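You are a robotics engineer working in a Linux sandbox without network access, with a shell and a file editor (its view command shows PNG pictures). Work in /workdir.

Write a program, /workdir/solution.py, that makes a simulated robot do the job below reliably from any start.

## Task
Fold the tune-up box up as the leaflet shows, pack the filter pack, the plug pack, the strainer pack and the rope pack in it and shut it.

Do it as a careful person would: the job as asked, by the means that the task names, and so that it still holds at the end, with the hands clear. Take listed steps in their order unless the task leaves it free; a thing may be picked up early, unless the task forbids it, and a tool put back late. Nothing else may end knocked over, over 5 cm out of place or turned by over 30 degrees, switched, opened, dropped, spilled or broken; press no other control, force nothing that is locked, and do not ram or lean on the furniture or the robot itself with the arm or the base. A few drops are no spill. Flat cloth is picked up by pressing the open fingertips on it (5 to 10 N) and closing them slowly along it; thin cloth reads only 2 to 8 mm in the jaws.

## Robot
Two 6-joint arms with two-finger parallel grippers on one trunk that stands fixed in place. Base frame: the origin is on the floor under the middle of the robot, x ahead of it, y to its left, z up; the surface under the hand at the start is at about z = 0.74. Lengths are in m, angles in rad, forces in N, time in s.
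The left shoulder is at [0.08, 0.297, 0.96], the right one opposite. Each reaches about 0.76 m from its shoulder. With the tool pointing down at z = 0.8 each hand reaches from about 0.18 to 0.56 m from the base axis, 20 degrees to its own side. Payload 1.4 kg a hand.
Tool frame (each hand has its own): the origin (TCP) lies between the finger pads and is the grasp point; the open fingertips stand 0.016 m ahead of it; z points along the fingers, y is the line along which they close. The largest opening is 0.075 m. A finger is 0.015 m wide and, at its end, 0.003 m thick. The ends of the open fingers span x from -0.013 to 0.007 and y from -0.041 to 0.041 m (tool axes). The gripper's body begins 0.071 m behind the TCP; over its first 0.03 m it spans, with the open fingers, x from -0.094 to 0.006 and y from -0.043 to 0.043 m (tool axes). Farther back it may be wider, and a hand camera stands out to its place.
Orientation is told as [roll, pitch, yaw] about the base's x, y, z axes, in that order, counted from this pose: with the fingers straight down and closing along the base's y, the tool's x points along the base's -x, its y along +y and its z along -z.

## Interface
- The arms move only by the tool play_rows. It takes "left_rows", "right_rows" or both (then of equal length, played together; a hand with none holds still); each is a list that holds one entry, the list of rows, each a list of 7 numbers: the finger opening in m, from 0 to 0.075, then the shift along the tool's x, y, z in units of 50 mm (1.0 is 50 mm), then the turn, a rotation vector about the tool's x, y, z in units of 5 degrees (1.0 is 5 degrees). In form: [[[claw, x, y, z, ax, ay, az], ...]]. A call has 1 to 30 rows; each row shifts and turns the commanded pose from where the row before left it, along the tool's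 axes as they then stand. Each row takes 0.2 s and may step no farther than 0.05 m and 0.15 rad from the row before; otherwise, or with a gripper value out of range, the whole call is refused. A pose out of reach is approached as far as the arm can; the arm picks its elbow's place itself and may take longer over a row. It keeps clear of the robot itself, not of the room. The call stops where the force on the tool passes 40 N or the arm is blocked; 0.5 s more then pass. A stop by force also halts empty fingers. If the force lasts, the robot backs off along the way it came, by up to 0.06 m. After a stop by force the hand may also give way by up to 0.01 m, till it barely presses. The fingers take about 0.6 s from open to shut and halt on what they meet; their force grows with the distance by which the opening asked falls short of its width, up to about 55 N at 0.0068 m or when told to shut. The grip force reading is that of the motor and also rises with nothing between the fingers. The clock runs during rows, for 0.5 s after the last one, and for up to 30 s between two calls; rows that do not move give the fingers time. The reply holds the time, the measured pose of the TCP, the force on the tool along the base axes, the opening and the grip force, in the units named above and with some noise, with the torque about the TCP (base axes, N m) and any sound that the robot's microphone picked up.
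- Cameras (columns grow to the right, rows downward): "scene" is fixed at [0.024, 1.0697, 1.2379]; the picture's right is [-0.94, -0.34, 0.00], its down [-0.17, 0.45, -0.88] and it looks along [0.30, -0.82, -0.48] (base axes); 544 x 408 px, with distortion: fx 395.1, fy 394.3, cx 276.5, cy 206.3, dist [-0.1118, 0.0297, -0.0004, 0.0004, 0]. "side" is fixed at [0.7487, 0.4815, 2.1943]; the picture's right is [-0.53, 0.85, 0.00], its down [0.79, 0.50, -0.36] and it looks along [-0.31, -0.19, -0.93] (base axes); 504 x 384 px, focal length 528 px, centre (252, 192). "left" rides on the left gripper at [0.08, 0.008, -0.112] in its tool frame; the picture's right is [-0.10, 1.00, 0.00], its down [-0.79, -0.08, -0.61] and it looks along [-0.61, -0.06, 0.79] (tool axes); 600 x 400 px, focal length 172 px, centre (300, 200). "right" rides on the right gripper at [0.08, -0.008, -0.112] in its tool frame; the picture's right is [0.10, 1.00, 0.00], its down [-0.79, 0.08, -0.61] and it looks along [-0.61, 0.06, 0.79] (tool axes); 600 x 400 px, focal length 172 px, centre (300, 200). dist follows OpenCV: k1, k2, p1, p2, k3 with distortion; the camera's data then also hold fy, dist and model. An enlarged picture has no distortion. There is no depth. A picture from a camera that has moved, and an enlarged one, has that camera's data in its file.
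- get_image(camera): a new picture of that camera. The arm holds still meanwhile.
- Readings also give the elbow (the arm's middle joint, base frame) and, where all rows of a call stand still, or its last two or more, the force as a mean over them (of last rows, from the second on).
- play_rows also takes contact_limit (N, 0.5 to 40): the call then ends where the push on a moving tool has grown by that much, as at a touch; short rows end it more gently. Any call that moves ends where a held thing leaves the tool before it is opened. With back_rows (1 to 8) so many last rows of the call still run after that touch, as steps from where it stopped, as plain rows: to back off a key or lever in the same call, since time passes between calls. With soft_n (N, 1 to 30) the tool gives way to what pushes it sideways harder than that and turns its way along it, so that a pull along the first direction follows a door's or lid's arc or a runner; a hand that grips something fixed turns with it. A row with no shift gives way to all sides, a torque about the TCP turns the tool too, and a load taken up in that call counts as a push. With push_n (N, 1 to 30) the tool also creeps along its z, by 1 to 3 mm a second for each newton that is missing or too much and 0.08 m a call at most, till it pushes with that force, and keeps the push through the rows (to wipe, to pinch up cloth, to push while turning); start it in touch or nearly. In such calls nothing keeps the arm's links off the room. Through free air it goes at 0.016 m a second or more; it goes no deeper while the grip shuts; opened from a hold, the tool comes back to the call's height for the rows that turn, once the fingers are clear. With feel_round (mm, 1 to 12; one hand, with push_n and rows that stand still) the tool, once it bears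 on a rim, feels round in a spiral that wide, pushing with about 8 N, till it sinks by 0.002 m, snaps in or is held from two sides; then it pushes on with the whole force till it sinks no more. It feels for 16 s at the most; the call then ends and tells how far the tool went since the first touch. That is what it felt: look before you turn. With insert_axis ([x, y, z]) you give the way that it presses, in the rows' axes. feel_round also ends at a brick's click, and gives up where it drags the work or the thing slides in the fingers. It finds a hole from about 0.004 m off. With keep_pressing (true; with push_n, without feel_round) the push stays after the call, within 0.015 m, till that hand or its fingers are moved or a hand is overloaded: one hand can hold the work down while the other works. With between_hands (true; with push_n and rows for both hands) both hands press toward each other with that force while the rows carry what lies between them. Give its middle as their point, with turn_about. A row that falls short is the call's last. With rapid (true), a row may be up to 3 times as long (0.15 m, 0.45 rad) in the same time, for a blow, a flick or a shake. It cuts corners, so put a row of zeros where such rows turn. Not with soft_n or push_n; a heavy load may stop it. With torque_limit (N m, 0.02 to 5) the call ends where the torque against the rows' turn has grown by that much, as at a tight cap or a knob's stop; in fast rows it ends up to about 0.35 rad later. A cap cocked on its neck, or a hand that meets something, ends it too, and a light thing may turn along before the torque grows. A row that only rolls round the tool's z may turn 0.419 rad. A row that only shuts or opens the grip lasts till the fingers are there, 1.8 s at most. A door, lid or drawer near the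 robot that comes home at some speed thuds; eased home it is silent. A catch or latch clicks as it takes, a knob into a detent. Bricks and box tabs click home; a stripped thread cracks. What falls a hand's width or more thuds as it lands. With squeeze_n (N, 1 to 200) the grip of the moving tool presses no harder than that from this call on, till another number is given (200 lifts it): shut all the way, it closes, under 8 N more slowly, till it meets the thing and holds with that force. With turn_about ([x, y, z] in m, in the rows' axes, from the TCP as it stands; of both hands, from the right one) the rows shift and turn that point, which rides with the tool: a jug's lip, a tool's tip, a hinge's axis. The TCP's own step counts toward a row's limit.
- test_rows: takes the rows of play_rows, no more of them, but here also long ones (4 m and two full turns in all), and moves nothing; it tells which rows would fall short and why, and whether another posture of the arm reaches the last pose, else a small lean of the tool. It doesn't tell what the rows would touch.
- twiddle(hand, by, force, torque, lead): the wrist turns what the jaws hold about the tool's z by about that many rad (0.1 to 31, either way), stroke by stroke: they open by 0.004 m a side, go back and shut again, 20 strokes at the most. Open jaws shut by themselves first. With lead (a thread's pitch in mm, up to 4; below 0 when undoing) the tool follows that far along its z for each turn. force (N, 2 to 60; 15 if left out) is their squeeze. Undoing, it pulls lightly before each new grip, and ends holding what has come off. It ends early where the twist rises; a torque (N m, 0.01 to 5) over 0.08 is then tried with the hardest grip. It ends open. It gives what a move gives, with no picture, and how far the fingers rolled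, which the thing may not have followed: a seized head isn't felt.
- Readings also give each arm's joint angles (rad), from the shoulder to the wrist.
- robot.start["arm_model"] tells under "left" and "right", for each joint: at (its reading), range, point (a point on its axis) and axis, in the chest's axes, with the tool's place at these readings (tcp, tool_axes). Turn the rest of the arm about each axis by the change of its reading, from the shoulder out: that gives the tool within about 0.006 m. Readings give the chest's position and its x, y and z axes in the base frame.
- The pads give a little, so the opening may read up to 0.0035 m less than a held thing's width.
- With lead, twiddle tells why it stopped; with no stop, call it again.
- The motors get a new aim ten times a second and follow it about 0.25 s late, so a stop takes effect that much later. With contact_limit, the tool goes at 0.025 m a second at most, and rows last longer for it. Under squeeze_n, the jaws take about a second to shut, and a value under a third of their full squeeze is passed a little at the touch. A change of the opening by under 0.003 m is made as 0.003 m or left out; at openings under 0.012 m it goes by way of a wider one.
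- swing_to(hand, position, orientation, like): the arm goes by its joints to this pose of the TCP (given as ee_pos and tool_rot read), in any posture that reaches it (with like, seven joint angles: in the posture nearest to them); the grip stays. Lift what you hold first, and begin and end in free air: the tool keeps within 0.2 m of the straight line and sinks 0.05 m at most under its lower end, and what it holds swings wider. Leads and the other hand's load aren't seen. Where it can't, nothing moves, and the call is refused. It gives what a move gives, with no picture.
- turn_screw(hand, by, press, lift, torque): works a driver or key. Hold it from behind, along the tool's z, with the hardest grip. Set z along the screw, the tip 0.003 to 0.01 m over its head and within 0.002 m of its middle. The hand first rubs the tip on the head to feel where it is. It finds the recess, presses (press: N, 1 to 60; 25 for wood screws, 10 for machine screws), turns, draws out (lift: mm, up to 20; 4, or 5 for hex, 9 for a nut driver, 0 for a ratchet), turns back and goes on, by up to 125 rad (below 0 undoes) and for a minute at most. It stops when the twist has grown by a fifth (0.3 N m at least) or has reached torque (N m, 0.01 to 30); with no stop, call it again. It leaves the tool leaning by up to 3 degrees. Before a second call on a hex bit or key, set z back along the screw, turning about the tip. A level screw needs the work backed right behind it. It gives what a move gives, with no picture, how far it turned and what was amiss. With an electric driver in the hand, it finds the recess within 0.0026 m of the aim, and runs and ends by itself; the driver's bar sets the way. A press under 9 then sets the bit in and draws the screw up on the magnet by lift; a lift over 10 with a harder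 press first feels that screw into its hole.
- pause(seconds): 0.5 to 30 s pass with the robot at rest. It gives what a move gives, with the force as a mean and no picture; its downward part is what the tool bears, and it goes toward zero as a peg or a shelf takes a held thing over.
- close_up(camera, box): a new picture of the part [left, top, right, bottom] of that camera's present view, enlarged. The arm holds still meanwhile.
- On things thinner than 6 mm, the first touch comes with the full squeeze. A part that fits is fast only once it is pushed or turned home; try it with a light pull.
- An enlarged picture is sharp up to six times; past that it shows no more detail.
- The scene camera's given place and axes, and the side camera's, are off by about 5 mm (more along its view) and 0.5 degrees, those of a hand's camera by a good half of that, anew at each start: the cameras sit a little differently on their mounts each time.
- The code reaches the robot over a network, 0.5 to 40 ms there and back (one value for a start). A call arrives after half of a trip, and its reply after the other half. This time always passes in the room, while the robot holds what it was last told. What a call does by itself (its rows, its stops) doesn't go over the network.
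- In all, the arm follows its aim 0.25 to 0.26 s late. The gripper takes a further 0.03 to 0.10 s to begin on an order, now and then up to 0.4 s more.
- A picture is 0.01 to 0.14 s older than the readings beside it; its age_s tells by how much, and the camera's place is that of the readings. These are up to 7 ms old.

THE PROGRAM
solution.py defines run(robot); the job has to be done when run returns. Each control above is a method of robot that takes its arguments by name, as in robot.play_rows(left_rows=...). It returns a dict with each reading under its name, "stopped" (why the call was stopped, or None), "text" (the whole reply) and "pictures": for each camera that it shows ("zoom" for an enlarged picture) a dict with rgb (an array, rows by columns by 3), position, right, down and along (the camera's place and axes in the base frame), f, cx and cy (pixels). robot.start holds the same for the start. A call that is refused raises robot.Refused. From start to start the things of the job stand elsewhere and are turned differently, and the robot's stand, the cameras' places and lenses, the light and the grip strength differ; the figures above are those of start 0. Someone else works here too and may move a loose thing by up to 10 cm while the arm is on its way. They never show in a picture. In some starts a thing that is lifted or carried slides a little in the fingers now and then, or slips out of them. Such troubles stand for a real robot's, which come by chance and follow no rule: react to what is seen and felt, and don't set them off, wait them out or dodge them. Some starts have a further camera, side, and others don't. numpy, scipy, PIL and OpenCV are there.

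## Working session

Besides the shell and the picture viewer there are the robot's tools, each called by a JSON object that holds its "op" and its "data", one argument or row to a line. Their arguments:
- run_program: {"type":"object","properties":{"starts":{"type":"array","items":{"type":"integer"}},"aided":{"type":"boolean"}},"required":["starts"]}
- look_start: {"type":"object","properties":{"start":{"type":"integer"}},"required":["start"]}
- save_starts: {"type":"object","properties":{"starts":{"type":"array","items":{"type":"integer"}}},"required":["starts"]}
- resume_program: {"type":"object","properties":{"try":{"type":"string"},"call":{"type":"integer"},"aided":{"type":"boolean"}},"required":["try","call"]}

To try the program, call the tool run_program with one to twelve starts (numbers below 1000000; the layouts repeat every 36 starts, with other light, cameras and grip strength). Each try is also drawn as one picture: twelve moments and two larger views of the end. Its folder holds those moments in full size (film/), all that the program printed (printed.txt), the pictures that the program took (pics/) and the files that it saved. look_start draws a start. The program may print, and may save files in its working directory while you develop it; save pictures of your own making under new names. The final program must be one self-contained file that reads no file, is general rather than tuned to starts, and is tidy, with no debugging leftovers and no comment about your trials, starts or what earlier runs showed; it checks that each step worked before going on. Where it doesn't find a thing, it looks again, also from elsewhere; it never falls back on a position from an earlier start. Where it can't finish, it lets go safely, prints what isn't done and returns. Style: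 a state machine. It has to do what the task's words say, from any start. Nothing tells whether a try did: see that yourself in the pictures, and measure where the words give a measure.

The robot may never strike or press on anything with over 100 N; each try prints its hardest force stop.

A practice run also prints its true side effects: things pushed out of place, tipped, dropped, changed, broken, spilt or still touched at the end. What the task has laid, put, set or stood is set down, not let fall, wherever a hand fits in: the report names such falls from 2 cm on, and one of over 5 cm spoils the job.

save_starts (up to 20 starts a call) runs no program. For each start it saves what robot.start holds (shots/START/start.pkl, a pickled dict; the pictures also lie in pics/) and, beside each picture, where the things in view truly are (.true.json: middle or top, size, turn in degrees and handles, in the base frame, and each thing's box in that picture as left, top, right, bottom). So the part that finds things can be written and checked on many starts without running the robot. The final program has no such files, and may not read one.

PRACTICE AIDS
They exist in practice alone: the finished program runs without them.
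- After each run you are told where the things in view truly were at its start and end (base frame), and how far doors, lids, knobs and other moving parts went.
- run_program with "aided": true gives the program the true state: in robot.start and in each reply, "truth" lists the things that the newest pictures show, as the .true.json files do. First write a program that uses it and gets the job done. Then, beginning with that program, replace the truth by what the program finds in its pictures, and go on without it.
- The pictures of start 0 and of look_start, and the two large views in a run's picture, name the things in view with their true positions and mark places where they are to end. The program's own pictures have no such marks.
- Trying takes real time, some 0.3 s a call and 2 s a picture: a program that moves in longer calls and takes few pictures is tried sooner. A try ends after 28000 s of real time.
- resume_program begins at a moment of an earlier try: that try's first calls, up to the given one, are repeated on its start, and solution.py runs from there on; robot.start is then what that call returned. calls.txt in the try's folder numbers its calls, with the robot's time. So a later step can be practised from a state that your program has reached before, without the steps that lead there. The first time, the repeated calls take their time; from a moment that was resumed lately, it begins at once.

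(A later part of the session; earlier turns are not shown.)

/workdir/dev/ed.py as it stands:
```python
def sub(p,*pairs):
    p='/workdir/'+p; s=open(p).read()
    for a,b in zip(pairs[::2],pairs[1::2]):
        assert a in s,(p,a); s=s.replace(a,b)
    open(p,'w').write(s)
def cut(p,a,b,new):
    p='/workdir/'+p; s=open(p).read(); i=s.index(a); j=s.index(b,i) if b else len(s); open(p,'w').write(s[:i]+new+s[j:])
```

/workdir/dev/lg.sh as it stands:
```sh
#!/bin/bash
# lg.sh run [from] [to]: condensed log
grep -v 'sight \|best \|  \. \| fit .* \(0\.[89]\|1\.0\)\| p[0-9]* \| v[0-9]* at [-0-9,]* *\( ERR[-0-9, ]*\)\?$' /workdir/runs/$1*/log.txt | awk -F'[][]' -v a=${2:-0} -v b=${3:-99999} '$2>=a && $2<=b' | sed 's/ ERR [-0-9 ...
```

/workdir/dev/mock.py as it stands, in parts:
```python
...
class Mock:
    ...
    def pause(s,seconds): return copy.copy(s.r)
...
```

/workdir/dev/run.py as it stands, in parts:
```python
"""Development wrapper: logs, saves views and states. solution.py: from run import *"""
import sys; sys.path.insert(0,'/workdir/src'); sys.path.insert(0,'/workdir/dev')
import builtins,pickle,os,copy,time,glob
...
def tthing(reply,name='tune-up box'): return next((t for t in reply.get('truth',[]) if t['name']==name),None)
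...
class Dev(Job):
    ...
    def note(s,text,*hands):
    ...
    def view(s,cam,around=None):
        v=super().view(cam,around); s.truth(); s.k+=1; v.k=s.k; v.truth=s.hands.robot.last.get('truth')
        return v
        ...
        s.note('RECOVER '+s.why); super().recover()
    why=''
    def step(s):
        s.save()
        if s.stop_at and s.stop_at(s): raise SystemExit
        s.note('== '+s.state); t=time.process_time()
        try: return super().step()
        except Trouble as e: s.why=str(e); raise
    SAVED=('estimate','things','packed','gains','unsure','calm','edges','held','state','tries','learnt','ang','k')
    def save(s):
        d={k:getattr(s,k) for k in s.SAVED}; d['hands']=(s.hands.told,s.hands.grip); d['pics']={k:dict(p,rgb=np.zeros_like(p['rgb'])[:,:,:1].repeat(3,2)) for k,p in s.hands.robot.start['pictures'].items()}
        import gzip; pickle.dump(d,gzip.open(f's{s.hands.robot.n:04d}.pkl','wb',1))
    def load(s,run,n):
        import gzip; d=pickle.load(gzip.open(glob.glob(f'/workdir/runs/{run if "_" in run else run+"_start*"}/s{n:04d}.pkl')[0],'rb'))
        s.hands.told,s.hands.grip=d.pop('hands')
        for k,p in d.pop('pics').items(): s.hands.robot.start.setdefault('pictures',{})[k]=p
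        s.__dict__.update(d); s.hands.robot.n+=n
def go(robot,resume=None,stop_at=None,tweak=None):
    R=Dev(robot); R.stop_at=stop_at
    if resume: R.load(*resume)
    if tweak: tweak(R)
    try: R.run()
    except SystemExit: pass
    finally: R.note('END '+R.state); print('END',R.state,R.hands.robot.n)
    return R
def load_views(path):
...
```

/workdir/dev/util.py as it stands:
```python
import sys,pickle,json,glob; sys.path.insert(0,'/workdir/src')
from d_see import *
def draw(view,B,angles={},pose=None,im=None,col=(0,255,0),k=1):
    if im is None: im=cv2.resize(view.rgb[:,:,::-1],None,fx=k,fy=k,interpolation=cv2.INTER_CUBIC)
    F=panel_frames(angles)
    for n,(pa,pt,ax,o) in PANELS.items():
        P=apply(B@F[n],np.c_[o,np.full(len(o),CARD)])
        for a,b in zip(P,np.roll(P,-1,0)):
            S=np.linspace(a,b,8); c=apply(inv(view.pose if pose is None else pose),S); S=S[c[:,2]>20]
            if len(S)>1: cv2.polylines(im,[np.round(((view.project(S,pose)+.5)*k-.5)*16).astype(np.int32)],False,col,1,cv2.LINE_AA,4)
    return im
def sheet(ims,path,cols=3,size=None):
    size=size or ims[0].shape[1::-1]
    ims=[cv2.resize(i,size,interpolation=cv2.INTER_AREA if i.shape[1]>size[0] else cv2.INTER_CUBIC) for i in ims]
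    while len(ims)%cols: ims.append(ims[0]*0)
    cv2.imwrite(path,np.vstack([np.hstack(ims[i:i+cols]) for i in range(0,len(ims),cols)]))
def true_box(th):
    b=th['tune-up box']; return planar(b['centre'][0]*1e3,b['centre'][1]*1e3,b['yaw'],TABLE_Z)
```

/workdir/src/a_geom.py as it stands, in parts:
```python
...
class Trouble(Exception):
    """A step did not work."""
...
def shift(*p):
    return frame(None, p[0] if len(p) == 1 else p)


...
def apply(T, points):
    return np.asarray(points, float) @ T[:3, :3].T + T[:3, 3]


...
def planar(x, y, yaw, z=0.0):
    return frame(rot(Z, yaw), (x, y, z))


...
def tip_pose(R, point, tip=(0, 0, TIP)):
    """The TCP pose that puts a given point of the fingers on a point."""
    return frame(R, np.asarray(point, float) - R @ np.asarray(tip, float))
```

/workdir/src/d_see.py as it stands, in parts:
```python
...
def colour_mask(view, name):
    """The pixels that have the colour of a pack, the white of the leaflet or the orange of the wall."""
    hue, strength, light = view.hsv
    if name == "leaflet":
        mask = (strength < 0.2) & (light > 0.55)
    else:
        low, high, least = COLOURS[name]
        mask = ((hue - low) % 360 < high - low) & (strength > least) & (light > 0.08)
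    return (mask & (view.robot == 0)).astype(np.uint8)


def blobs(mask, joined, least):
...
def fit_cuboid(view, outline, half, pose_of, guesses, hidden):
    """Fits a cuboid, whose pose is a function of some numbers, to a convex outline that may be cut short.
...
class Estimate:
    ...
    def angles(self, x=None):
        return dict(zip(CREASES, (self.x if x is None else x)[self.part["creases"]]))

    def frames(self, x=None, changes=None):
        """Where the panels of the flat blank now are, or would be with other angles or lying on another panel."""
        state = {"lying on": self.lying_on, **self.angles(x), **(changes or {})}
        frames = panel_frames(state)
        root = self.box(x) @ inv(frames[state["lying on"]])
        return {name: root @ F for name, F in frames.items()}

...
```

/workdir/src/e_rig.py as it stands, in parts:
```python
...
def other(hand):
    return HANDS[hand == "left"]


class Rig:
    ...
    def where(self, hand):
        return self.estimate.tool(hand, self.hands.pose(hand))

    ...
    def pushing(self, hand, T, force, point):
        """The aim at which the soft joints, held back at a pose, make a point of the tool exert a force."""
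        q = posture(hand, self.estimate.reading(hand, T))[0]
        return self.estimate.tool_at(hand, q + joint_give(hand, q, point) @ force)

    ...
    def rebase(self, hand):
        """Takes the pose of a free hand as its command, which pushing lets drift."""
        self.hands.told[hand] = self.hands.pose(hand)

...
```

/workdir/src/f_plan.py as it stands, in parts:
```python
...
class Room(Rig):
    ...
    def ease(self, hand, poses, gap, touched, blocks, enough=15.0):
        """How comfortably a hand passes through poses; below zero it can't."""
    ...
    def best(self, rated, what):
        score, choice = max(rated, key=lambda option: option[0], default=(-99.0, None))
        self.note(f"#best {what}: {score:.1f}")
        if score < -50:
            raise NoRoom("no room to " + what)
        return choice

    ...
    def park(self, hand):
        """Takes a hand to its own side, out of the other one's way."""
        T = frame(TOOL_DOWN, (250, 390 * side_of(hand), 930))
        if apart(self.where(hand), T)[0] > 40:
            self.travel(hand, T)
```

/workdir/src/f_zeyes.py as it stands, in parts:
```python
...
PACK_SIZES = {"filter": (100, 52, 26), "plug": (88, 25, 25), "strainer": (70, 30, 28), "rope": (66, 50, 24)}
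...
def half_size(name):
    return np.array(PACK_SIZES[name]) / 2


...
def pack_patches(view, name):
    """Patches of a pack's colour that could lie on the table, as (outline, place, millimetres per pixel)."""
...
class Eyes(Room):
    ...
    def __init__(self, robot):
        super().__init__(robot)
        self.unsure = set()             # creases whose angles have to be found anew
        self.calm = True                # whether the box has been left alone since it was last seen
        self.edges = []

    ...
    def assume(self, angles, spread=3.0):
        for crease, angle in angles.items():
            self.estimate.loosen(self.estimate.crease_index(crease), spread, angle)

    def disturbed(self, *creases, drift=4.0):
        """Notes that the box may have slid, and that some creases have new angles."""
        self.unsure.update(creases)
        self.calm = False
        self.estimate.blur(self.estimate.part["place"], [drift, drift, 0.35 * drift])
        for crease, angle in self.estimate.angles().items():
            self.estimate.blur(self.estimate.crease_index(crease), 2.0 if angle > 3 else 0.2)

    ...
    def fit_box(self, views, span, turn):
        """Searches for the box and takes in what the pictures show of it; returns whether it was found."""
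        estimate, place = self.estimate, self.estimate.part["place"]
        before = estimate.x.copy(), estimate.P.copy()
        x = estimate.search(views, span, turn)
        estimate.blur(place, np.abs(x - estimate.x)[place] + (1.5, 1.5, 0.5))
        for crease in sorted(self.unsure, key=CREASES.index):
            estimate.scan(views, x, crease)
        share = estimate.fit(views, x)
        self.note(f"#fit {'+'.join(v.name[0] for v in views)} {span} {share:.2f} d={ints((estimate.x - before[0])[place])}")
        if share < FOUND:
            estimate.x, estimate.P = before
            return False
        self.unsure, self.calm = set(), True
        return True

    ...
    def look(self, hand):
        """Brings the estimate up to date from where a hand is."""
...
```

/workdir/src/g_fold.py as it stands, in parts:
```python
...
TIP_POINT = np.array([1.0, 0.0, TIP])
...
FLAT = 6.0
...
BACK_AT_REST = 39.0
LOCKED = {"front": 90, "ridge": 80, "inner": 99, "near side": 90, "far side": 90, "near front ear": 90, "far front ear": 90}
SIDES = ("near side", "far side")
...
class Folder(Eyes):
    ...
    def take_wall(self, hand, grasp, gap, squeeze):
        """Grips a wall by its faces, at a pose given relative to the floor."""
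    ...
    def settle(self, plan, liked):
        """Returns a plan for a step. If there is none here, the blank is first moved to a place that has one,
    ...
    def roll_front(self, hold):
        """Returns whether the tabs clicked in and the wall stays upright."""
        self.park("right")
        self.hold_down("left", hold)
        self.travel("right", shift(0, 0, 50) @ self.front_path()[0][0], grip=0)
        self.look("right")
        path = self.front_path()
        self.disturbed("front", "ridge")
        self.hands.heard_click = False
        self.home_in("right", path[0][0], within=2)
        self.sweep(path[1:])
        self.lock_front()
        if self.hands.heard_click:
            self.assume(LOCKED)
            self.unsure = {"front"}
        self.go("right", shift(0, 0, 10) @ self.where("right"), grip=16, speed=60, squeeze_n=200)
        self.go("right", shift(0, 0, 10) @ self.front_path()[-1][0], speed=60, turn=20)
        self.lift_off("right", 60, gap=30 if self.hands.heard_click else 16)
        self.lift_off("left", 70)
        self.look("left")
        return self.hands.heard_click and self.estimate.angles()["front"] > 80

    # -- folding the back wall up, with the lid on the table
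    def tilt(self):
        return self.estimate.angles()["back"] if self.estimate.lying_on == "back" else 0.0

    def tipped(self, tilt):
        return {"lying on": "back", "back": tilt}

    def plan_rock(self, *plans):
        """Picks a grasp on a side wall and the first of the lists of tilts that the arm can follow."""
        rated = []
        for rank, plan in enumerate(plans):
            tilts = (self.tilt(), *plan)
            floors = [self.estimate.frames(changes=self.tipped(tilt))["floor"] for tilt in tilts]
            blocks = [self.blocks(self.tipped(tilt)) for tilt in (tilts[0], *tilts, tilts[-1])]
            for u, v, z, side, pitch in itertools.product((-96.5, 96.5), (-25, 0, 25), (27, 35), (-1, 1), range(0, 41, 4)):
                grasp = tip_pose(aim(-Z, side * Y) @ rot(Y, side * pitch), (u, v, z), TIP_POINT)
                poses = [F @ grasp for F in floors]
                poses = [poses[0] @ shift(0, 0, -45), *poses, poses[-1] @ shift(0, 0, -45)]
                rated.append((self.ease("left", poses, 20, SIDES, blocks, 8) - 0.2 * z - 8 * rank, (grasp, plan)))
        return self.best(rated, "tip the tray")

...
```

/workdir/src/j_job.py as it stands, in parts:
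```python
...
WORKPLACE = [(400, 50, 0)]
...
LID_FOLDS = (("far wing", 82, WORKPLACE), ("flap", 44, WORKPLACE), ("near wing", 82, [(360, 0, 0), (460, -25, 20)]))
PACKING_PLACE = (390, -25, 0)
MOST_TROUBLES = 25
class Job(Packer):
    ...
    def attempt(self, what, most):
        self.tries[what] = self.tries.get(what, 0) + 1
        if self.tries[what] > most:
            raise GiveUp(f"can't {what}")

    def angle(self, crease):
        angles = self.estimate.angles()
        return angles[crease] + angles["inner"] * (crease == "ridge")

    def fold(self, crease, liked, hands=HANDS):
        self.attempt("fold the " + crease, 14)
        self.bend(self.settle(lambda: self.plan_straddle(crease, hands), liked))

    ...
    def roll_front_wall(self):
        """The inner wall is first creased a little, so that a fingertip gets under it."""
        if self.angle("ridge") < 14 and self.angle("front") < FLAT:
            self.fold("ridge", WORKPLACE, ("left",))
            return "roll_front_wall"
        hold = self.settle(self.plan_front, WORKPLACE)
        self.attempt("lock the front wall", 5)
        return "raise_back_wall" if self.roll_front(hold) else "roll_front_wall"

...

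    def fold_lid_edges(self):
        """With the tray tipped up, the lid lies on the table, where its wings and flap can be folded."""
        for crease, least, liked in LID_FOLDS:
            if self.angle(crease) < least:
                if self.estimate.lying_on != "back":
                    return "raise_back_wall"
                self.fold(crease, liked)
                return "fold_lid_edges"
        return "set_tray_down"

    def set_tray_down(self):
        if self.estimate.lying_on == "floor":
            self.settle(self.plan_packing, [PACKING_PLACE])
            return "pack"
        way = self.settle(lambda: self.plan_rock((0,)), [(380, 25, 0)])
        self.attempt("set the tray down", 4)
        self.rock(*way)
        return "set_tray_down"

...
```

```bash
cd /workdir; cat > /tmp/e1.py <<'EOF'
import sys; sys.path.insert(0,'/workdir/dev')
from ed import *
cut('src/g_fold.py','''    def plan_rock(self''',None,'''    def plan_rock(self, tilts, heights):
        """Picks a grasp on a side wall, with the fingertips at one of the heights, that can follow the tilts."""
        stages, rated = (self.tilt(), *tilts), []
        floors = [self.estimate.frames(changes=self.tipped(tilt))["floor"] for tilt in stages]
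        blocks = [self.blocks(self.tipped(tilt)) for tilt in (stages[0], *stages, stages[-1])]
        for u, v, z, side, pitch in itertools.product((-96.5, 96.5), (-25, 0, 25), heights, (-1, 1), range(0, 41, 4)):
            grasp = tip_pose(aim(-Z, side * Y) @ rot(Y, side * pitch), (u, v, z), TIP_POINT)
            poses = [F @ grasp for F in floors]
            poses = [poses[0] @ shift(0, 0, -45), *poses, poses[-1] @ shift(0, 0, -45)]
            rated.append((self.ease("left", poses, 20, SIDES, blocks, 4) - 0.4 * z, (grasp, tilts)))
        return self.best(rated, "tip the tray")

    def rock(self, grasp, tilts):
        """Takes the tray by a side wall and tips it about the back crease.

        At low tilts the crease is kept just off the table, since pressing it down would twist the wall in the fingers."""
        hand = "left"
        self.park(other(hand))
        self.take_wall(hand, grasp, 30, 200)
        grasp = inv(self.estimate.frames()["floor"]) @ self.where(hand)
        pivot = apply(inv(grasp), PANELS["back"][1])
        self.disturbed(drift=8)
        for a, b in zip((self.tilt(), *tilts), tilts):
            floors = [shift(0, 0, np.interp(t, (0, 6, 40, 70), (2, 8, 8, 0))) @ self.estimate.frames(changes=self.tipped(t))["floor"]
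                      for t in np.linspace(a, b, 2 + int(abs(b - a) / 6))]
            self.go(hand, *[self.pushing(hand, F @ grasp, -2 * Z, pivot) for F in floors], speed=60, turn=18, settle=2)
            self.note(f"tilt {b}", hand)
            if self.hands.gap(hand) < 1:
                self.disturbed("back")
                raise Trouble("the wall slipped out of the fingers")
            if b > a:
                self.estimate.lying_on = "back"
                self.assume({"back": BACK_AT_REST}, 6.0)
                self.hands.pause(10)
        self.go(hand, self.where(hand), grip=30, settle=2, squeeze_n=200)
        self.note("opened", hand)
        self.go(hand, self.where(hand) @ shift(0, 0, -45), speed=100)
        self.rebase(hand)
        if tilts[-1] <= 0:
            self.estimate.lying_on = "floor"
            self.disturbed("back")
        self.look(hand)
''')
sub('src/g_fold.py','''            self.assume(LOCKED)
            self.unsure = {"front"}
''','''            self.assume(LOCKED, 1.0)
            self.unsure = {"front"}
''','''        return self.hands.heard_click and self.estimate.angles()["front"] > 80
''','''        if self.hands.heard_click and self.estimate.angles()["front"] > 80:
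            self.assume(LOCKED, 0.5)
            self.firm = set(LOCKED)
''')
sub('src/g_fold.py','''        """Returns whether the tabs clicked in and the wall stays upright."""
''','''        """The wall counts as locked if the tabs clicked in and it is then seen to stay upright."""
''')
sub('src/f_zeyes.py','''        self.calm = True                # whether''','''        self.firm = set()               # creases that are locked
        self.calm = True                # whether''','''2.0 if angle > 3 else 0.2)''','''2.0 if angle > 3 and crease not in self.firm else 0.2)''')
sub('src/f_zeyes.py','''        self.unsure, self.calm = set(), True
''','''        if estimate.angles()["back"] < 10:
            estimate.lying_on = "floor"
        self.unsure, self.calm = set(), True
''')
cut('src/j_job.py','''        if self.angle("ridge") < 14''','''    def fold_lid_edges''','''        if self.firm:
            return "raise_back_wall"
        if self.angle("ridge") < 14 and self.angle("front") < FLAT:
            self.fold("ridge", WORKPLACE, ("left",))
        else:
            hold = self.settle(self.plan_front, WORKPLACE)
            self.attempt("lock the front wall", 5)
            self.roll_front(hold)
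        return "roll_front_wall"

    def raise_back_wall(self):
        """The tray is tipped up over the back crease, and rests there propped on the lid."""
        if self.tilt() > 20:
            return "fold_lid_edges"
        try:
            way = self.settle(lambda: self.plan_rock((93, 43), (22, 27)), [ROCKING_PLACE])
        except NoRoom:
            way = self.settle(lambda: self.plan_rock((88, 41), (27, 33)), [ROCKING_PLACE])
        self.attempt("raise the back wall", 6)
        self.rock(*way)
        return "raise_back_wall"

''')
sub('src/j_job.py','''self.plan_rock((0,)), [(380, 25, 0)])''','''self.plan_rock((0,), (27, 35)), [ROCKING_PLACE])''','''PACKING_PLACE =''','''ROCKING_PLACE = (380, 10, 0)
PACKING_PLACE =''')
sub('dev/run.py',"'unsure','calm',","'unsure','firm','calm',")
EOF
python3 /tmp/e1.py
cat > solution.py <<'EOF'
import sys; sys.path.insert(0,'/workdir/dev')
from run import *
def tw(R): R.assume(LOCKED,0.5); R.firm=set(LOCKED)
def run(robot): go(robot,resume=('105_start21',512),tweak=tw,stop_at=lambda R:R.hands.robot.n>1150 or R.tries.get("get over the troubles",0)>2)
EOF
```

```text
(no output)
```

{"op": "resume_program", "data": {
  "try": "105_start21",
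  "call": 512,
  "aided": true
}}

```text
start 21: the program ran to its end; ended at 1299 s after 321 calls; force stops 0; side effects: none; picture: runs/106_start21/film.png
truly, at the start (base frame, m): tune-up box middle [0.462, 0.039, 0.741], turned -1.0 degrees; filter pack middle [0.372, -0.276, 0.753], turned 173.0 degrees; tune-up box inside top [0.462, 0.041, 0.743], turned -1.0 degrees; plug pack middle [0.489, -0.223, 0.752], turned 16.0 degrees; strainer pack middle [0.621, -0.353, 0.754], turned 8.0 degrees; rope pack middle [0.631, -0.236, 0.752], turned -141.0 degrees; tune-up box left side middle [0.339, 0.042, 0.741], turned to 0.0 degrees (shut 90.0, open 0.0); tune-up box left front ear middle [0.337, -0.071, 0.741], turned to -0.0 degrees (shut 90.0, open 0.0); tune-up box left back ear middle [0.341, 0.154, 0.741], turned to 0.0 degrees (shut 90.0, open 0.0); tune-up box front wall middle [0.46, -0.074, 0.741], turned to -0.0 degrees (shut 90.0, open 0.0); tune-up box back wall middle [0.464, 0.153, 0.741], turned to -0.0 degrees (shut 90.0, open 0.0); tune-up box wall top middle [0.459, -0.104, 0.741], turned to -0.0 degrees (shut 90.0, open 0.0); tune-up box left lid wing middle [0.354, 0.266, 0.741], turned to 0.0 degrees (shut 90.0, open 0.0); tune-up box inner wall middle [0.459, -0.133, 0.741], turned to -0.0 degrees (shut 90.0, open 0.0); tune-up box lid middle [0.466, 0.261, 0.741], turned to 0.0 degrees (shut 90.0, open 0.0); tune-up box right side middle [0.585, 0.037, 0.741], turned to 0.0 degrees (shut 90.0, open 0.0)
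truly, at the end (base frame, m): tune-up box middle [0.466, -0.029, 0.741], turned 20.0 degrees; filter pack middle [0.347, -0.476, 0.753], turned 90.0 degrees; plug pack middle [0.427, -0.476, 0.752], turned -89.0 degrees; strainer pack middle [0.621, -0.353, 0.754], turned 8.0 degrees; rope pack middle [0.631, -0.236, 0.752], turned -141.0 degrees; tune-up box lid flap middle [0.376, 0.22, 0.884], turned to 57.8 degrees (shut 90.0, open 0.0); tune-up box left front ear middle [0.432, -0.131, 0.768], turned to 89.6 degrees (shut 90.0, open 0.0); tune-up box wall top middle [0.495, -0.108, 0.795], turned to 81.6 degrees (shut 90.0, open 0.0); tune-up box front wall middle [0.496, -0.111, 0.768], turned to 89.5 degrees (shut 90.0, open 0.0); tune-up box inner wall middle [0.494, -0.104, 0.769], turned to 97.5 degrees (shut 90.0, open 0.0); tune-up box left lid wing middle [0.315, 0.118, 0.836], turned to 89.6 degrees (shut 90.0, open 0.0); tune-up box left side middle [0.376, -0.062, 0.768], turned to 90.3 degrees (shut 90.0, open 0.0); tune-up box lid middle [0.399, 0.157, 0.817], turned to -0.8 degrees (shut 90.0, open 0.0); tune-up box right lid wing middle [0.487, 0.18, 0.836], turned to 92.4 degrees (shut 90.0, open 0.0); tune-up box right front ear middle [0.559, -0.085, 0.769], turned to 89.6 degrees (shut 90.0, open 0.0); tune-up box left back ear middle [0.374, 0.028, 0.768], turned to 86.2 degrees (shut 90.0, open 0.0)
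truly, parts that move: tune-up box left side turns from 90 (shut) to 0 (open) degrees: 0 at the start, 0 to 90.6 on the way, 90.3 at the end; tune-up box left front ear turns from 90 (shut) to 0 (open) degrees: -0 at the start, -0 to 97.2 on the way, 89.6 at the end; tune-up box left back ear turns from 90 (shut) to 0 (open) degrees: 0 at the start, 0 to 90.1 on the way, 86.2 at the end; tune-up box front wall turns from 90 (shut) to 0 (open) degrees: -0 at the start, -0.9 to 91.9 on the way, 89.5 at the end; tune-up box back wall turns from 90 (shut) to 0 (open) degrees: -0 at the start, -0.3 to 90.5 on the way, 34.4 at the end; tune-up box wall top turns from 90 (shut) to 0 (open) degrees: -0 at the start, -0 to 81.7 on the way, 81.6 at the end; tune-up box left lid wing turns from 90 (shut) to 0 (open) degrees: 0 at the start, 0 to 150.8 on the way, 89.6 at the end; tune-up box inner wall turns from 90 (shut) to 0 (open) degrees: -0 at the start, -0 to 121.6 on the way, 97.5 at the end
pack: the filter pack is not where it was
pack: the filter pack is not where it was
pack: the filter pack is not where it was
END pack 833
```

```bash
cd /workdir; dev/lg.sh 106 512 | grep -v '\] [0-9]*s \(level\|touched\|pressed\|roll [1-3]\?[0-9][.0]* \|== fold_lid\)' | head -190
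```

```text
[512] 852s == raise_back_wall {F=90 R=82 I=97 nS=89 nFE=90 nBE=84 fS=89 fFE=90 fBE=83} <moved 0,0,0>
[518] 864s gripped | l -96,1,28 F=0,1,0 g=2.4/26N
[519] 866s dragged <moved -6,-53,1> | l -103,-54,28 F=-1,2,2 g=2.4/27N
[529] 876s gripped <moved 0,-2,0> | l -96,0,27 F=-2,2,0 g=2.1/52N
[531] 884s tilt 93 {B=90 L=4 nS=91 nBE=90} <moved 0,99,1> | l -96,117,89 F=-2,1,8 g=2.1/53N
[533] 899s tilt 43 {B=41 nBE=87 fBE=85} <moved -7,-67,0> | l -102,45,84 F=-3,3,-1 g=2.1/52N
[534] 900s opened {B=37} <moved 1,-7,0> | l -102,45,83 F=1,-1,1 g=30.1/0N
[537] 901s == raise_back_wall
[552] 923s shut <moved 2,1,0> | l 109,236,-2 F=3,0,21 g=47.9/11N
[565] 943s    v117 at 380,6,1 fW=23/22
[587] 973s    v120 at 381,7,1 fW=36/35
[609] 1002s    v123 at 361,7,2 fW=56/57
[621] 1026s held {fW=155} | l 58,239,6 F=4,-1,8 g=12.9/0N
[625] 1030s    v126 at 360,6,3 fW=92/92
[642] 1055s shut | l -11,321,3 F=3,1,18 g=50.4/8N
[655] 1073s    v129 at 360,6,3 T=21/22
[676] 1101s    v132 at 359,4,3 T=35/36
[696] 1126s    v135 at 352,-11,2 T=58/58
[701] 1136s gripped | l -97,63,50 F=0,1,1 g=2.4/26N
[702] 1139s dragged <moved 100,-16,17> | l -6,11,50 F=3,-3,-1 g=2.4/27N
[714] 1151s roll -9.0 | l -113,221,-1 F=-2,-3,18 g=52.2/13N
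[715] 1152s roll -3 {nW=7} | l -112,220,2 F=-5,-3,22 g=52.2/12N
[728] 1171s    v141 at 458,-28,19 nW=29/28
[749] 1200s    v144 at 458,-28,19 nW=40/41
[760] 1222s held {nW=151} | l -68,268,9 F=0,0,12 g=12.9/1N
[764] 1227s    v147 at 458,-28,19 nW=88/90
[764] 1227s == set_tray_down
[768] 1233s gripped | l -96,30,72 F=0,1,1 g=2.1/52N
[769] 1237s tilt 0 <moved 5,-17,0> | l -98,-3,31 F=1,-3,4 g=2.1/52N
[770] 1238s opened | l -98,-1,29 F=2,-3,0 g=30.1/0N
[773] 1239s    v150 at 458,-31,19 B=34/34
[773] 1239s == set_tray_down
[773] 1239s == pack
[778] 1251s RECOVER the filter pack is not where it was
[793] 1265s == pack
[798] 1267s RECOVER the filter pack is not where it was
[813] 1282s == pack
[818] 1284s RECOVER the filter pack is not where it was
[833] 1299s END pack
```

```bash
cd /workdir; awk -F'[][]' '$2>=773 && $2<=799' runs/106_start21/log.txt | cut -c1-140; ls runs/106_start21/pics | tail -50 | head -30 | tr '\n' ' '
```

```text
[773] 1239s fit l+s 24 0.84 d=0,-3,0
[773] 1239s    v150 at 458,-31,19 B=34/34 ERR -8,-2,-1
[773] 1239s == set_tray_down
[773] 1239s best pack the filter pack: 1.4
[773] 1239s best pack the plug pack: 5.0
[773] 1239s best pack the strainer pack: 1.7
[773] 1239s best pack the rope pack: 5.0
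[773] 1239s best shut the lid: 12.0
[773] 1239s == pack
[773] 1239s best take the filter pack: 15.5
[776] 1251s sight r filter 332,-482,91 m8.5 p1.00 g1.0
[777] 1251s sight r filter 332,-482,91 m3.4 p1.00 g0.6
[778] 1251s RECOVER the filter pack is not where it was
[785] 1258s fit s+l+r 130 0.95 d=0,-1,0
[785] 1258s    v156 at 458,-33,19  ERR -8,-4,-1
[786] 1258s sight s plug 413,-474,92 m2.8 p1.00 g2.9
[787] 1258s sight s plug 413,-476,91 m0.3 p1.00 g0.5
[787] 1258s    p158 plug off by -14,0 -0
[787] 1258s sight s rope 586,-204,121 m2.9 p0.06 g2.7
[788] 1258s sight s rope 619,-236,39 m0.8 p0.39 g0.4
[789] 1258s sight s filter 339,-483,96 m2.5 p0.22 g2.8
[790] 1258s sight s filter 331,-473,87 m1.7 p0.39 g0.5
[792] 1265s sight r filter 333,-481,89 m1.4 p0.47 g2.0
[793] 1265s sight r filter 333,-480,90 m0.9 p0.53 g0.5
[793] 1265s    p163 filter off by -14,-4 -0
[793] 1265s == pack
[793] 1265s best take the filter pack: 15.5
[795] 1267s sight r filter 333,-483,91 m8.2 p1.00 g1.0
[796] 1267s sight r filter 332,-482,91 m4.5 p1.00 g0.6
[797] 1267s sight s filter 340,-483,96 m2.5 p0.22 g2.8
[798] 1267s sight s filter 331,-474,88 m1.6 p0.42 g0.5
[798] 1267s RECOVER the filter pack is not where it was
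859_zoom.json 859_zoom.png 864_zoom.json 864_zoom.png 865_left.json 865_left.png 866_right.json 866_right.png 867_scene.json 867_scene.png 868_zoom.json 868_zoom.png 869_zoom.json 869_zoom.png 870_scene.json 870_scene.png 871_zoom.json 871_zoom.png 873_right.json 873_right.png 874_zoom.json 874_zoom.png 876_right.json 876_right.png 877_zoom.json 877_zoom.png 878_scene.json 878_scene.png 879_zoom.json 879_zoom.png 
```

```bash
cd /workdir; cat > dev/p.py <<'EOF'
import sys; sys.path.insert(0,'/workdir/dev')
from run import *
from util import *
name=sys.argv[1]; ims=[]
for f in sys.argv[2:]:
    d=load_views(f); v=d['views'][0]; im=v.rgb.copy()
    for o,m,g in pack_patches(v,name): cv2.polylines(im,[o.astype(np.int32)],True,(255,0,255),1)
    c,_=cv2.findContours((v.robot>0).astype(np.uint8),cv2.RETR_LIST,cv2.CHAIN_APPROX_NONE); cv2.drawContours(im,c,-1,(0,255,255),1)
    ims.append(im[:,:,::-1])
sheet(ims,'/workdir/view/a.png',cols=2,size=(600,400))
EOF
python3 dev/p.py filter runs/106_start21/p15[12].pkl; ls runs/106_start21/p1*
```

```text
runs/106_start21/p151.pkl
runs/106_start21/p152.pkl
runs/106_start21/p153.pkl
runs/106_start21/p157.pkl
runs/106_start21/p158.pkl
runs/106_start21/p159.pkl
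runs/106_start21/p160.pkl
runs/106_start21/p161.pkl
runs/106_start21/p162.pkl
runs/106_start21/p163.pkl
runs/106_start21/p164.pkl
runs/106_start21/p165.pkl
runs/106_start21/p166.pkl
runs/106_start21/p167.pkl
runs/106_start21/p171.pkl
runs/106_start21/p172.pkl
runs/106_start21/p173.pkl
runs/106_start21/p174.pkl
runs/106_start21/p175.pkl
runs/106_start21/p176.pkl
runs/106_start21/p177.pkl
runs/106_start21/p178.pkl
runs/106_start21/p179.pkl
runs/106_start21/p180.pkl
runs/106_start21/p181.pkl
runs/106_start21/p185.pkl
runs/106_start21/p186.pkl
runs/106_start21/p187.pkl
runs/106_start21/p188.pkl
runs/106_start21/p189.pkl
runs/106_start21/p190.pkl
runs/106_start21/p191.pkl
```

View /workdir/view/a.png

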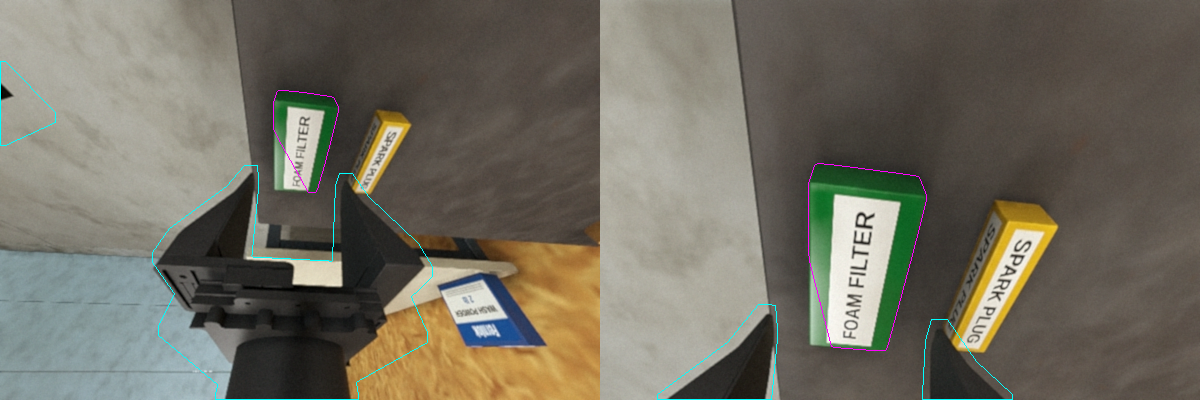

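```bash
cd /workdir; cat > /tmp/t3.py <<'EOF'
import sys; sys.path.insert(0,'/workdir/dev')
from run import *
import f_zeyes,d_see
old=d_see.colour_mask
def new(view,name):
    m=old(view,name)
    if name in PACK_SIZES:
        hue,strength,light=view.hsv; low,high,least=COLOURS[name]
        if name=='plug': low=43
        pale=((hue-low)%360<high-low)&(strength>0.1)&(light>0.4)&(view.robot==0)
        m=ndimage.binary_propagation(m>0,np.ones((3,3)),pale|(m>0)).astype(np.uint8)
    return m
rows=[]
for f in sorted(glob.glob('runs/10[0-6]_*/p*.pkl')):
    d=load_views(f); v=d['views'][0]
    for name in PACK_SIZES:
        t=tthing({'truth':v.truth or []},name+' pack')
        if not t: continue
        r=[]
        for fn in (old,new):
            f_zeyes.colour_mask=fn
            ps=[p for p in pack_patches(v,name) if np.linalg.norm(p[1][:2]-np.array(t['centre'][:2])*1e3)<70]
            if not ps: break
            o,m,g=ps[0]; half=half_size(name)
            pose,mis,pl=fit_cuboid(v,o,half,lambda p:planar(*p,TABLE_Z+half[2]+1.5),[np.array([*m[:2],y]) for y in (0,60,120)],v.robot)
            r.append((mis,pl,g))
        if len(r)==2 and abs(r[0][0]-r[1][0])>0.7: print(f[5:],v.name,name,np.round(r[0],1),np.round(r[1],1))
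        if len(r)==2: rows.append((r[0][0],r[1][0]))
print(len(rows),np.mean(rows,0))
EOF
OMP_NUM_THREADS=1 timeout 550 python3 /tmp/t3.py | tail -40
```

```text
102_start0/p075.pkl scene filter [5.6 0.3 4. ] [1.5 0.3 4. ]
102_start0/p075.pkl scene strainer [6.8 0.5 4. ] [2.8 0.3 4.1]
102_start21/p007.pkl scene rope [5.4 1.  2.6] [3.4 1.  2.7]
102_start21/p041.pkl scene filter [3.5 0.6 0.4] [2.5 0.6 0.4]
102_start21/p041.pkl scene rope [3.9 0.6 0.5] [1.  0.5 0.5]
102_start21/p045.pkl right filter [5.  1.  1.2] [0.7 1.  1.2]
102_start21/p046.pkl right filter [3.7 1.  0.6] [0.6 1.  0.6]
102_start21/p047.pkl right rope [12.5  0.5  1.7] [15.9  0.6  1.7]
102_start21/p049.pkl right filter [11.1  1.   1.3] [1.2 1.  1.3]
102_start3/p007.pkl scene filter [4.1 1.  2.8] [1.9 1.  2.9]
102_start3/p035.pkl scene filter [3.1 0.  2.8] [1.9 0.  2.9]
102_start3/p038.pkl right filter [6.1 0.7 1.2] [1.3 0.8 1.2]
102_start3/p038.pkl right plug [4.7 0.4 1.5] [0.7 0.4 1.5]
102_start3/p039.pkl right filter [5.4 0.9 0.6] [0.9 1.  0.7]
102_start3/p040.pkl right filter [5.4 0.9 0.6] [1.  1.  0.6]
102_start3/p041.pkl scene filter [7.6 0.9 2.7] [6.5 0.9 2.7]
102_start3/p046.pkl scene filter [5.1 0.8 2.7] [1.8 0.8 2.7]
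102_start3/p048.pkl right rope [9.6 0.5 2.9] [6.  0.5 2.9]
102_start3/p050.pkl right strainer [4.1 1.  3.6] [1.8 1.  3.7]
102_start3/p050.pkl right rope [6.4 0.5 2.8] [1.4 0.4 2.8]
102_start3/p062.pkl left rope [6.7 0.6 2. ] [1.9 0.6 2.1]
102_start5/p007.pkl scene plug [3.2 1.  2.6] [2.  1.  2.6]
102_start5/p007.pkl scene rope [4.7 1.  2.7] [2.9 1.  2.7]
102_start5/p009.pkl scene plug [2.  1.  0.4] [1.2 1.  0.4]
102_start5/p031.pkl scene rope [4.  1.  2.7] [3.1 1.  2.8]
102_start5/p032.pkl scene plug [4.6 0.6 0.5] [3.2 0.6 0.5]
102_start5/p037.pkl right plug [14.7  1.   2.7] [5.1 1.  2.8]
102_start5/p037.pkl right rope [3.9 1.  3.2] [2.9 1.  3.2]
102_start5/p043.pkl scene rope [4.1 1.  2.7] [3.2 1.  2.7]
102_start5/p050.pkl right strainer [2.8 0.8 1.2] [1.  0.8 1.2]
102_start5/p050.pkl right rope [6.4 1.  3.1] [4.5 1.  3.2]
102_start5/p051.pkl right strainer [1.9 1.  0.6] [0.4 1.  0.6]
103_start21/p122.pkl scene plug [3.  1.  2.9] [2.3 1.  2.9]
106_start21/p151.pkl right filter [8.5 1.  1. ] [0.8 1.  1. ]
106_start21/p152.pkl right filter [3.4 1.  0.6] [0.6 1.  0.6]
106_start21/p164.pkl right filter [8.2 1.  1. ] [0.7 1.  1. ]
106_start21/p165.pkl right filter [4.5 1.  0.6] [0.6 1.  0.6]
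106_start21/p178.pkl right filter [8.4 1.  1. ] [0.5 1.  1. ]
106_start21/p179.pkl right filter [4.1 1.  0.6] [0.5 1.  0.6]
339 [2.6 2.1]
```

```bash
cd /workdir; cat > /tmp/e1.py <<'EOF'
import sys; sys.path.insert(0,'/workdir/dev')
from ed import *
sub('src/d_see.py','''    """The pixels that have the colour of a pack, the white of the leaflet or the orange of the wall."""''',
'''    """The pixels that have the colour of a pack, the white of the leaflet or the orange of the wall.

    Pixels that glare has made pale count where they join the colour."""''',
'''        mask = ((hue - low) % 360 < high - low) & (strength > least) & (light > 0.08)
''','''        mask = ((hue - low) % 360 < high - low) & (strength > least) & (light > 0.08)
        pale = ((hue - low - 4) % 360 < high - low - 4) & (strength > 0.1) & (light > 0.4) & (name != "wall")
        mask = ndimage.binary_propagation(mask, np.ones((3, 3)), mask | pale)
''')
EOF
python3 /tmp/e1.py
cat > solution.py <<'EOF'
import sys; sys.path.insert(0,'/workdir/dev')
from run import *
def run(robot): go(robot,resume=('106_start21',773),stop_at=lambda R:R.hands.robot.n>1150 or R.tries.get("get over the troubles",0)>2)
EOF
```

```text
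(no output)
```

{"op": "resume_program", "data": {
  "try": "106_start21",
  "call": 773,
  "aided": true
}}

```text
start 21: the program ran to its end; ended at 1565 s after 246 calls; force stops 0; side effects: none; picture: runs/107_start21/film.png
truly, at the start (base frame, m): tune-up box middle [0.462, 0.039, 0.741], turned -1.0 degrees; filter pack middle [0.372, -0.276, 0.753], turned 173.0 degrees; tune-up box inside top [0.462, 0.041, 0.743], turned -1.0 degrees; plug pack middle [0.489, -0.223, 0.752], turned 16.0 degrees; strainer pack middle [0.621, -0.353, 0.754], turned 8.0 degrees; rope pack middle [0.631, -0.236, 0.752], turned -141.0 degrees; tune-up box left side middle [0.339, 0.042, 0.741], turned to 0.0 degrees (shut 90.0, open 0.0); tune-up box left front ear middle [0.337, -0.071, 0.741], turned to -0.0 degrees (shut 90.0, open 0.0); tune-up box left back ear middle [0.341, 0.154, 0.741], turned to 0.0 degrees (shut 90.0, open 0.0); tune-up box front wall middle [0.46, -0.074, 0.741], turned to -0.0 degrees (shut 90.0, open 0.0); tune-up box back wall middle [0.464, 0.153, 0.741], turned to -0.0 degrees (shut 90.0, open 0.0); tune-up box wall top middle [0.459, -0.104, 0.741], turned to -0.0 degrees (shut 90.0, open 0.0); tune-up box left lid wing middle [0.354, 0.266, 0.741], turned to 0.0 degrees (shut 90.0, open 0.0); tune-up box inner wall middle [0.459, -0.133, 0.741], turned to -0.0 degrees (shut 90.0, open 0.0); tune-up box lid middle [0.466, 0.261, 0.741], turned to 0.0 degrees (shut 90.0, open 0.0); tune-up box right side middle [0.585, 0.037, 0.741], turned to 0.0 degrees (shut 90.0, open 0.0)
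truly, at the end (base frame, m): tune-up box middle [0.466, -0.029, 0.741], turned 20.0 degrees; filter pack middle [0.5, -0.047, 0.756], turned -160.0 degrees; tune-up box inside top [0.466, -0.028, 0.743], turned 20.0 degrees; plug pack middle [0.42, -0.069, 0.755], turned 110.0 degrees; strainer pack middle [0.429, 0.011, 0.757], turned 20.0 degrees; rope pack middle [0.348, -0.476, 0.752], turned -180.0 degrees; tune-up box lid flap middle [0.376, 0.22, 0.884], turned to 57.8 degrees (shut 90.0, open 0.0); tune-up box left lid wing middle [0.315, 0.118, 0.836], turned to 89.6 degrees (shut 90.0, open 0.0); tune-up box lid middle [0.399, 0.157, 0.817], turned to -0.8 degrees (shut 90.0, open 0.0); tune-up box right lid wing middle [0.487, 0.18, 0.836], turned to 92.4 degrees (shut 90.0, open 0.0); tune-up box left side middle [0.376, -0.062, 0.768], turned to 90.3 degrees (shut 90.0, open 0.0); tune-up box wall top middle [0.495, -0.108, 0.795], turned to 81.6 degrees (shut 90.0, open 0.0); tune-up box front wall middle [0.496, -0.111, 0.768], turned to 89.5 degrees (shut 90.0, open 0.0); tune-up box inner wall middle [0.494, -0.104, 0.769], turned to 97.5 degrees (shut 90.0, open 0.0); tune-up box back wall middle [0.429, 0.073, 0.757], turned to 34.4 degrees (shut 90.0, open 0.0); tune-up box left back ear middle [0.374, 0.028, 0.768], turned to 86.2 degrees (shut 90.0, open 0.0)
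truly, parts that move: tune-up box left side turns from 90 (shut) to 0 (open) degrees: 0 at the start, 0 to 90.6 on the way, 90.3 at the end; tune-up box left front ear turns from 90 (shut) to 0 (open) degrees: -0 at the start, -0 to 89.6 on the way, 89.6 at the end; tune-up box left back ear turns from 90 (shut) to 0 (open) degrees: 0 at the start, 0 to 90.1 on the way, 86.2 at the end; tune-up box front wall turns from 90 (shut) to 0 (open) degrees: -0 at the start, -0 to 89.5 on the way, 89.5 at the end; tune-up box back wall turns from 90 (shut) to 0 (open) degrees: -0 at the start, -0.3 to 90.5 on the way, 34.4 at the end; tune-up box wall top turns from 90 (shut) to 0 (open) degrees: -0 at the start, -0 to 81.7 on the way, 81.6 at the end; tune-up box left lid wing turns from 90 (shut) to 0 (open) degrees: 0 at the start, 0 to 150.8 on the way, 89.6 at the end; tune-up box inner wall turns from 90 (shut) to 0 (open) degrees: -0 at the start, -0 to 97.5 on the way, 97.5 at the end
pack: the arm was stopped on its way: stopped in row 17 (right hand): the held thing left the tool; the commanded pose is now the measured one
pack: the strainer pack is not where it was
Not done: stopped at 'pack' (can't carry the rope pack).
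END pack 1019
```

```bash
cd /workdir; W=200 dev/lg.sh 107 512 | grep -v '\] [0-9]*s \(level\|touched\|pressed\|roll [1-3]\?[0-9][.0]* \|== fold_lid\)' | head -120
```

```text
[773] 1239s == pack {F=90 R=82 I=98 B=34 T=58 nS=90 nFE=90 nBE=86 nW=90 fS=89 fFE=90 fBE=84 fW=92} <moved 0,0,0>
[779] 1255s took filter | r -269,-381,9 F=1,-1,0 g=50.8/11N
[780] 1256s == pack
[784] 1264s held filter 1,-1,-8 0,-1,0 0.4 0.64
[788] 1269s    !! stopped in row 3 (right hand): the force changed by as much as was asked; the  | r 25,-26,17 F=-2,-1,0 g=50.8/10N
[788] 1269s down filter -2.7 | r 25,-26,17 F=-2,-1,0 g=50.8/10N
[791] 1272s == pack
[797] 1283s took plug | r -188,-407,8 F=0,0,0 g=24.5/14N
[798] 1284s == pack
[799] 1289s    !! stopped in row 17 (right hand): the heldthe tool; the commanded pose is now th | r -91,-219,88 F=0,1,-1 g=0.0/40N
[799] 1289s RECOVER the arm was stopped on its way: stopped in row 17 (right hand): the held thing left the tool; the commanded pose is now the measured one
[810] 1295s == pack
[817] 1308s took plug | r -105,-254,10 F=-1,0,0 g=24.5/14N
[818] 1310s == pack
[821] 1314s held plug 38,6,-9 0,-78,0 4.1 0.72
[825] 1320s    !! stopped in row 2 (right hand): the force changed by as much as was asked; the  | r -58,-25,14 F=2,1,3 g=24.5/14N
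[825] 1320s down plug 2.3 | r -58,-25,14 F=2,1,3 g=24.5/14N
[829] 1322s == pack
[831] 1326s RECOVER the strainer pack is not where it was
[841] 1334s == pack
[846] 1346s took strainer | r 106,-389,8 F=3,-2,2 g=29.0/13N
[847] 1347s == pack
[849] 1352s held strainer 4,0,-7 0,1,0 0.4 0.53
[851] 1356s    !! stopped in row 2 (right hand): the force changed by as much as was asked; the  | r -288,-374,13 F=1,1,0 g=29.0/13N
[851] 1356s down strainer -1.0 | r -288,-374,13 F=1,1,0 g=29.0/13N
[854] 1358s == pack
[860] 1367s took strainer | r -284,-369,8 F=2,-2,4 g=29.0/12N
[861] 1369s == pack
[865] 1378s held strainer 2,1,-5 0,-3,0 0.4 0.50
[872] 1386s    !! stopped in row 3 (right hand): the force changed by as much as was asked; the  | r -27,51,11 F=0,0,2 g=29.0/12N
[872] 1386s down strainer -4.1 | r -27,51,11 F=0,0,2 g=29.0/12N
[876] 1388s == pack
[883] 1400s took rope | r 85,-252,7 F=-1,0,0 g=48.6/13N
[884] 1402s == pack
[886] 1407s held rope 2,1,-11 0,2,0 0.5 0.56
[888] 1410s    !! stopped in row 2 (right hand): the force changed by as much as was asked; the  | r -270,-380,15 F=0,-1,-2 g=48.6/13N
[888] 1410s down rope -2.4 | r -270,-380,15 F=0,-1,-2 g=48.6/13N
[891] 1412s == pack
[897] 1421s took rope | r -276,-378,9 F=2,-1,2 g=49.3/8N
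[898] 1422s == pack
[900] 1424s held rope 0,-1,0 0,-1,0 0.3 0.53
[902] 1427s    !! stopped in row 2 (right hand): the force changed by as much as was asked; the  | r -272,-381,8 F=1,0,0 g=49.3/8N
[902] 1427s down rope 0.3 | r -272,-381,8 F=1,0,0 g=49.3/8N
[905] 1430s == pack
[911] 1438s took rope | r -273,-381,6 F=-1,1,0 g=48.6/13N
[912] 1439s == pack
[914] 1440s held rope 1,1,-1 0,-2,0 0.3 0.53
[916] 1444s    !! stopped in row 2 (right hand): the force changed by as much as was asked; the  | r -273,-381,6 F=1,-1,1 g=48.6/13N
[916] 1444s down rope 0.4 | r -273,-381,6 F=1,-1,1 g=48.6/13N
[919] 1446s == pack
[925] 1454s took rope | r -272,-381,7 F=0,1,0 g=49.3/7N
[926] 1455s == pack
[928] 1457s held rope 0,0,0 0,-1,0 0.3 0.53
[930] 1460s    !! stopped in row 2 (right hand): the force changed by as much as was asked; the  | r -274,-380,6 F=0,0,0 g=49.3/8N
[930] 1460s down rope -0.1 | r -274,-380,6 F=0,0,0 g=49.3/8N
[933] 1462s == pack
[938] 1470s took rope | r -272,-382,10 F=-1,0,0 g=49.0/12N
[939] 1471s == pack
[941] 1472s held rope 1,-1,-2 0,0,0 0.3 0.53
[943] 1476s    !! stopped in row 2 (right hand): the force changed by as much as was asked; the  | r -271,-381,10 F=0,-2,-1 g=49.0/13N
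[943] 1476s down rope -0.4 | r -271,-381,10 F=0,-2,-1 g=49.0/13N
[946] 1478s == pack
[951] 1485s took rope | r -274,-382,10 F=0,1,0 g=49.3/8N
[952] 1486s == pack
[954] 1488s held rope 1,0,0 0,-1,0 0.4 0.56
[956] 1491s    !! stopped in row 2 (right hand): the force changed by as much as was asked; the  | r -274,-381,9 F=-1,2,1 g=49.3/15N
[956] 1491s down rope 0.4 | r -274,-381,9 F=-1,2,1 g=49.3/15N
[959] 1493s == pack
[965] 1501s took rope | r -274,-382,7 F=0,0,1 g=48.6/14N
[966] 1503s == pack
[968] 1504s held rope 1,0,-1 0,-2,0 0.4 0.53
[970] 1508s    !! stopped in row 2 (right hand): the force changed by as much as was asked; the  | r -274,-381,7 F=2,-2,4 g=48.6/13N
[970] 1508s down rope 0.7 | r -274,-381,7 F=2,-2,4 g=48.6/13N
[973] 1510s == pack
[979] 1518s took rope | r -273,-382,8 F=-1,1,0 g=49.3/7N
[980] 1519s == pack
[982] 1520s held rope 1,0,0 0,-1,0 0.3 0.53
[984] 1524s    !! stopped in row 2 (right hand): the force changed by as much as was asked; the  | r -274,-379,7 F=0,0,0 g=49.3/7N
[984] 1524s down rope -0.1 | r -274,-379,7 F=0,0,0 g=49.3/7N
[987] 1526s == pack
[993] 1534s took rope | r -274,-380,7 F=1,-2,2 g=48.6/13N
[994] 1536s == pack
[996] 1537s held rope 2,0,0 0,-1,0 0.4 0.53
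[998] 1541s    !! stopped in row 2 (right hand): the force changed by as much as was asked; the  | r -276,-380,7 F=1,-2,0 g=48.6/13N
[998] 1541s down rope 0.6 | r -276,-380,7 F=1,-2,0 g=48.6/13N
[1001] 1543s == pack
[1007] 1551s took rope | r -274,-381,8 F=-1,0,1 g=49.3/7N
[1008] 1552s == pack
[1010] 1553s held rope 1,0,0 0,-1,0 0.3 0.53
[1012] 1557s    !! stopped in row 2 (right hand): the force changed by as much as was asked; the  | r -273,-381,7 F=0,0,0 g=49.3/7N
[1012] 1557s down rope 0.4 | r -273,-381,7 F=0,0,0 g=49.3/7N
[1015] 1559s == pack
[1019] 1565s END pack
```

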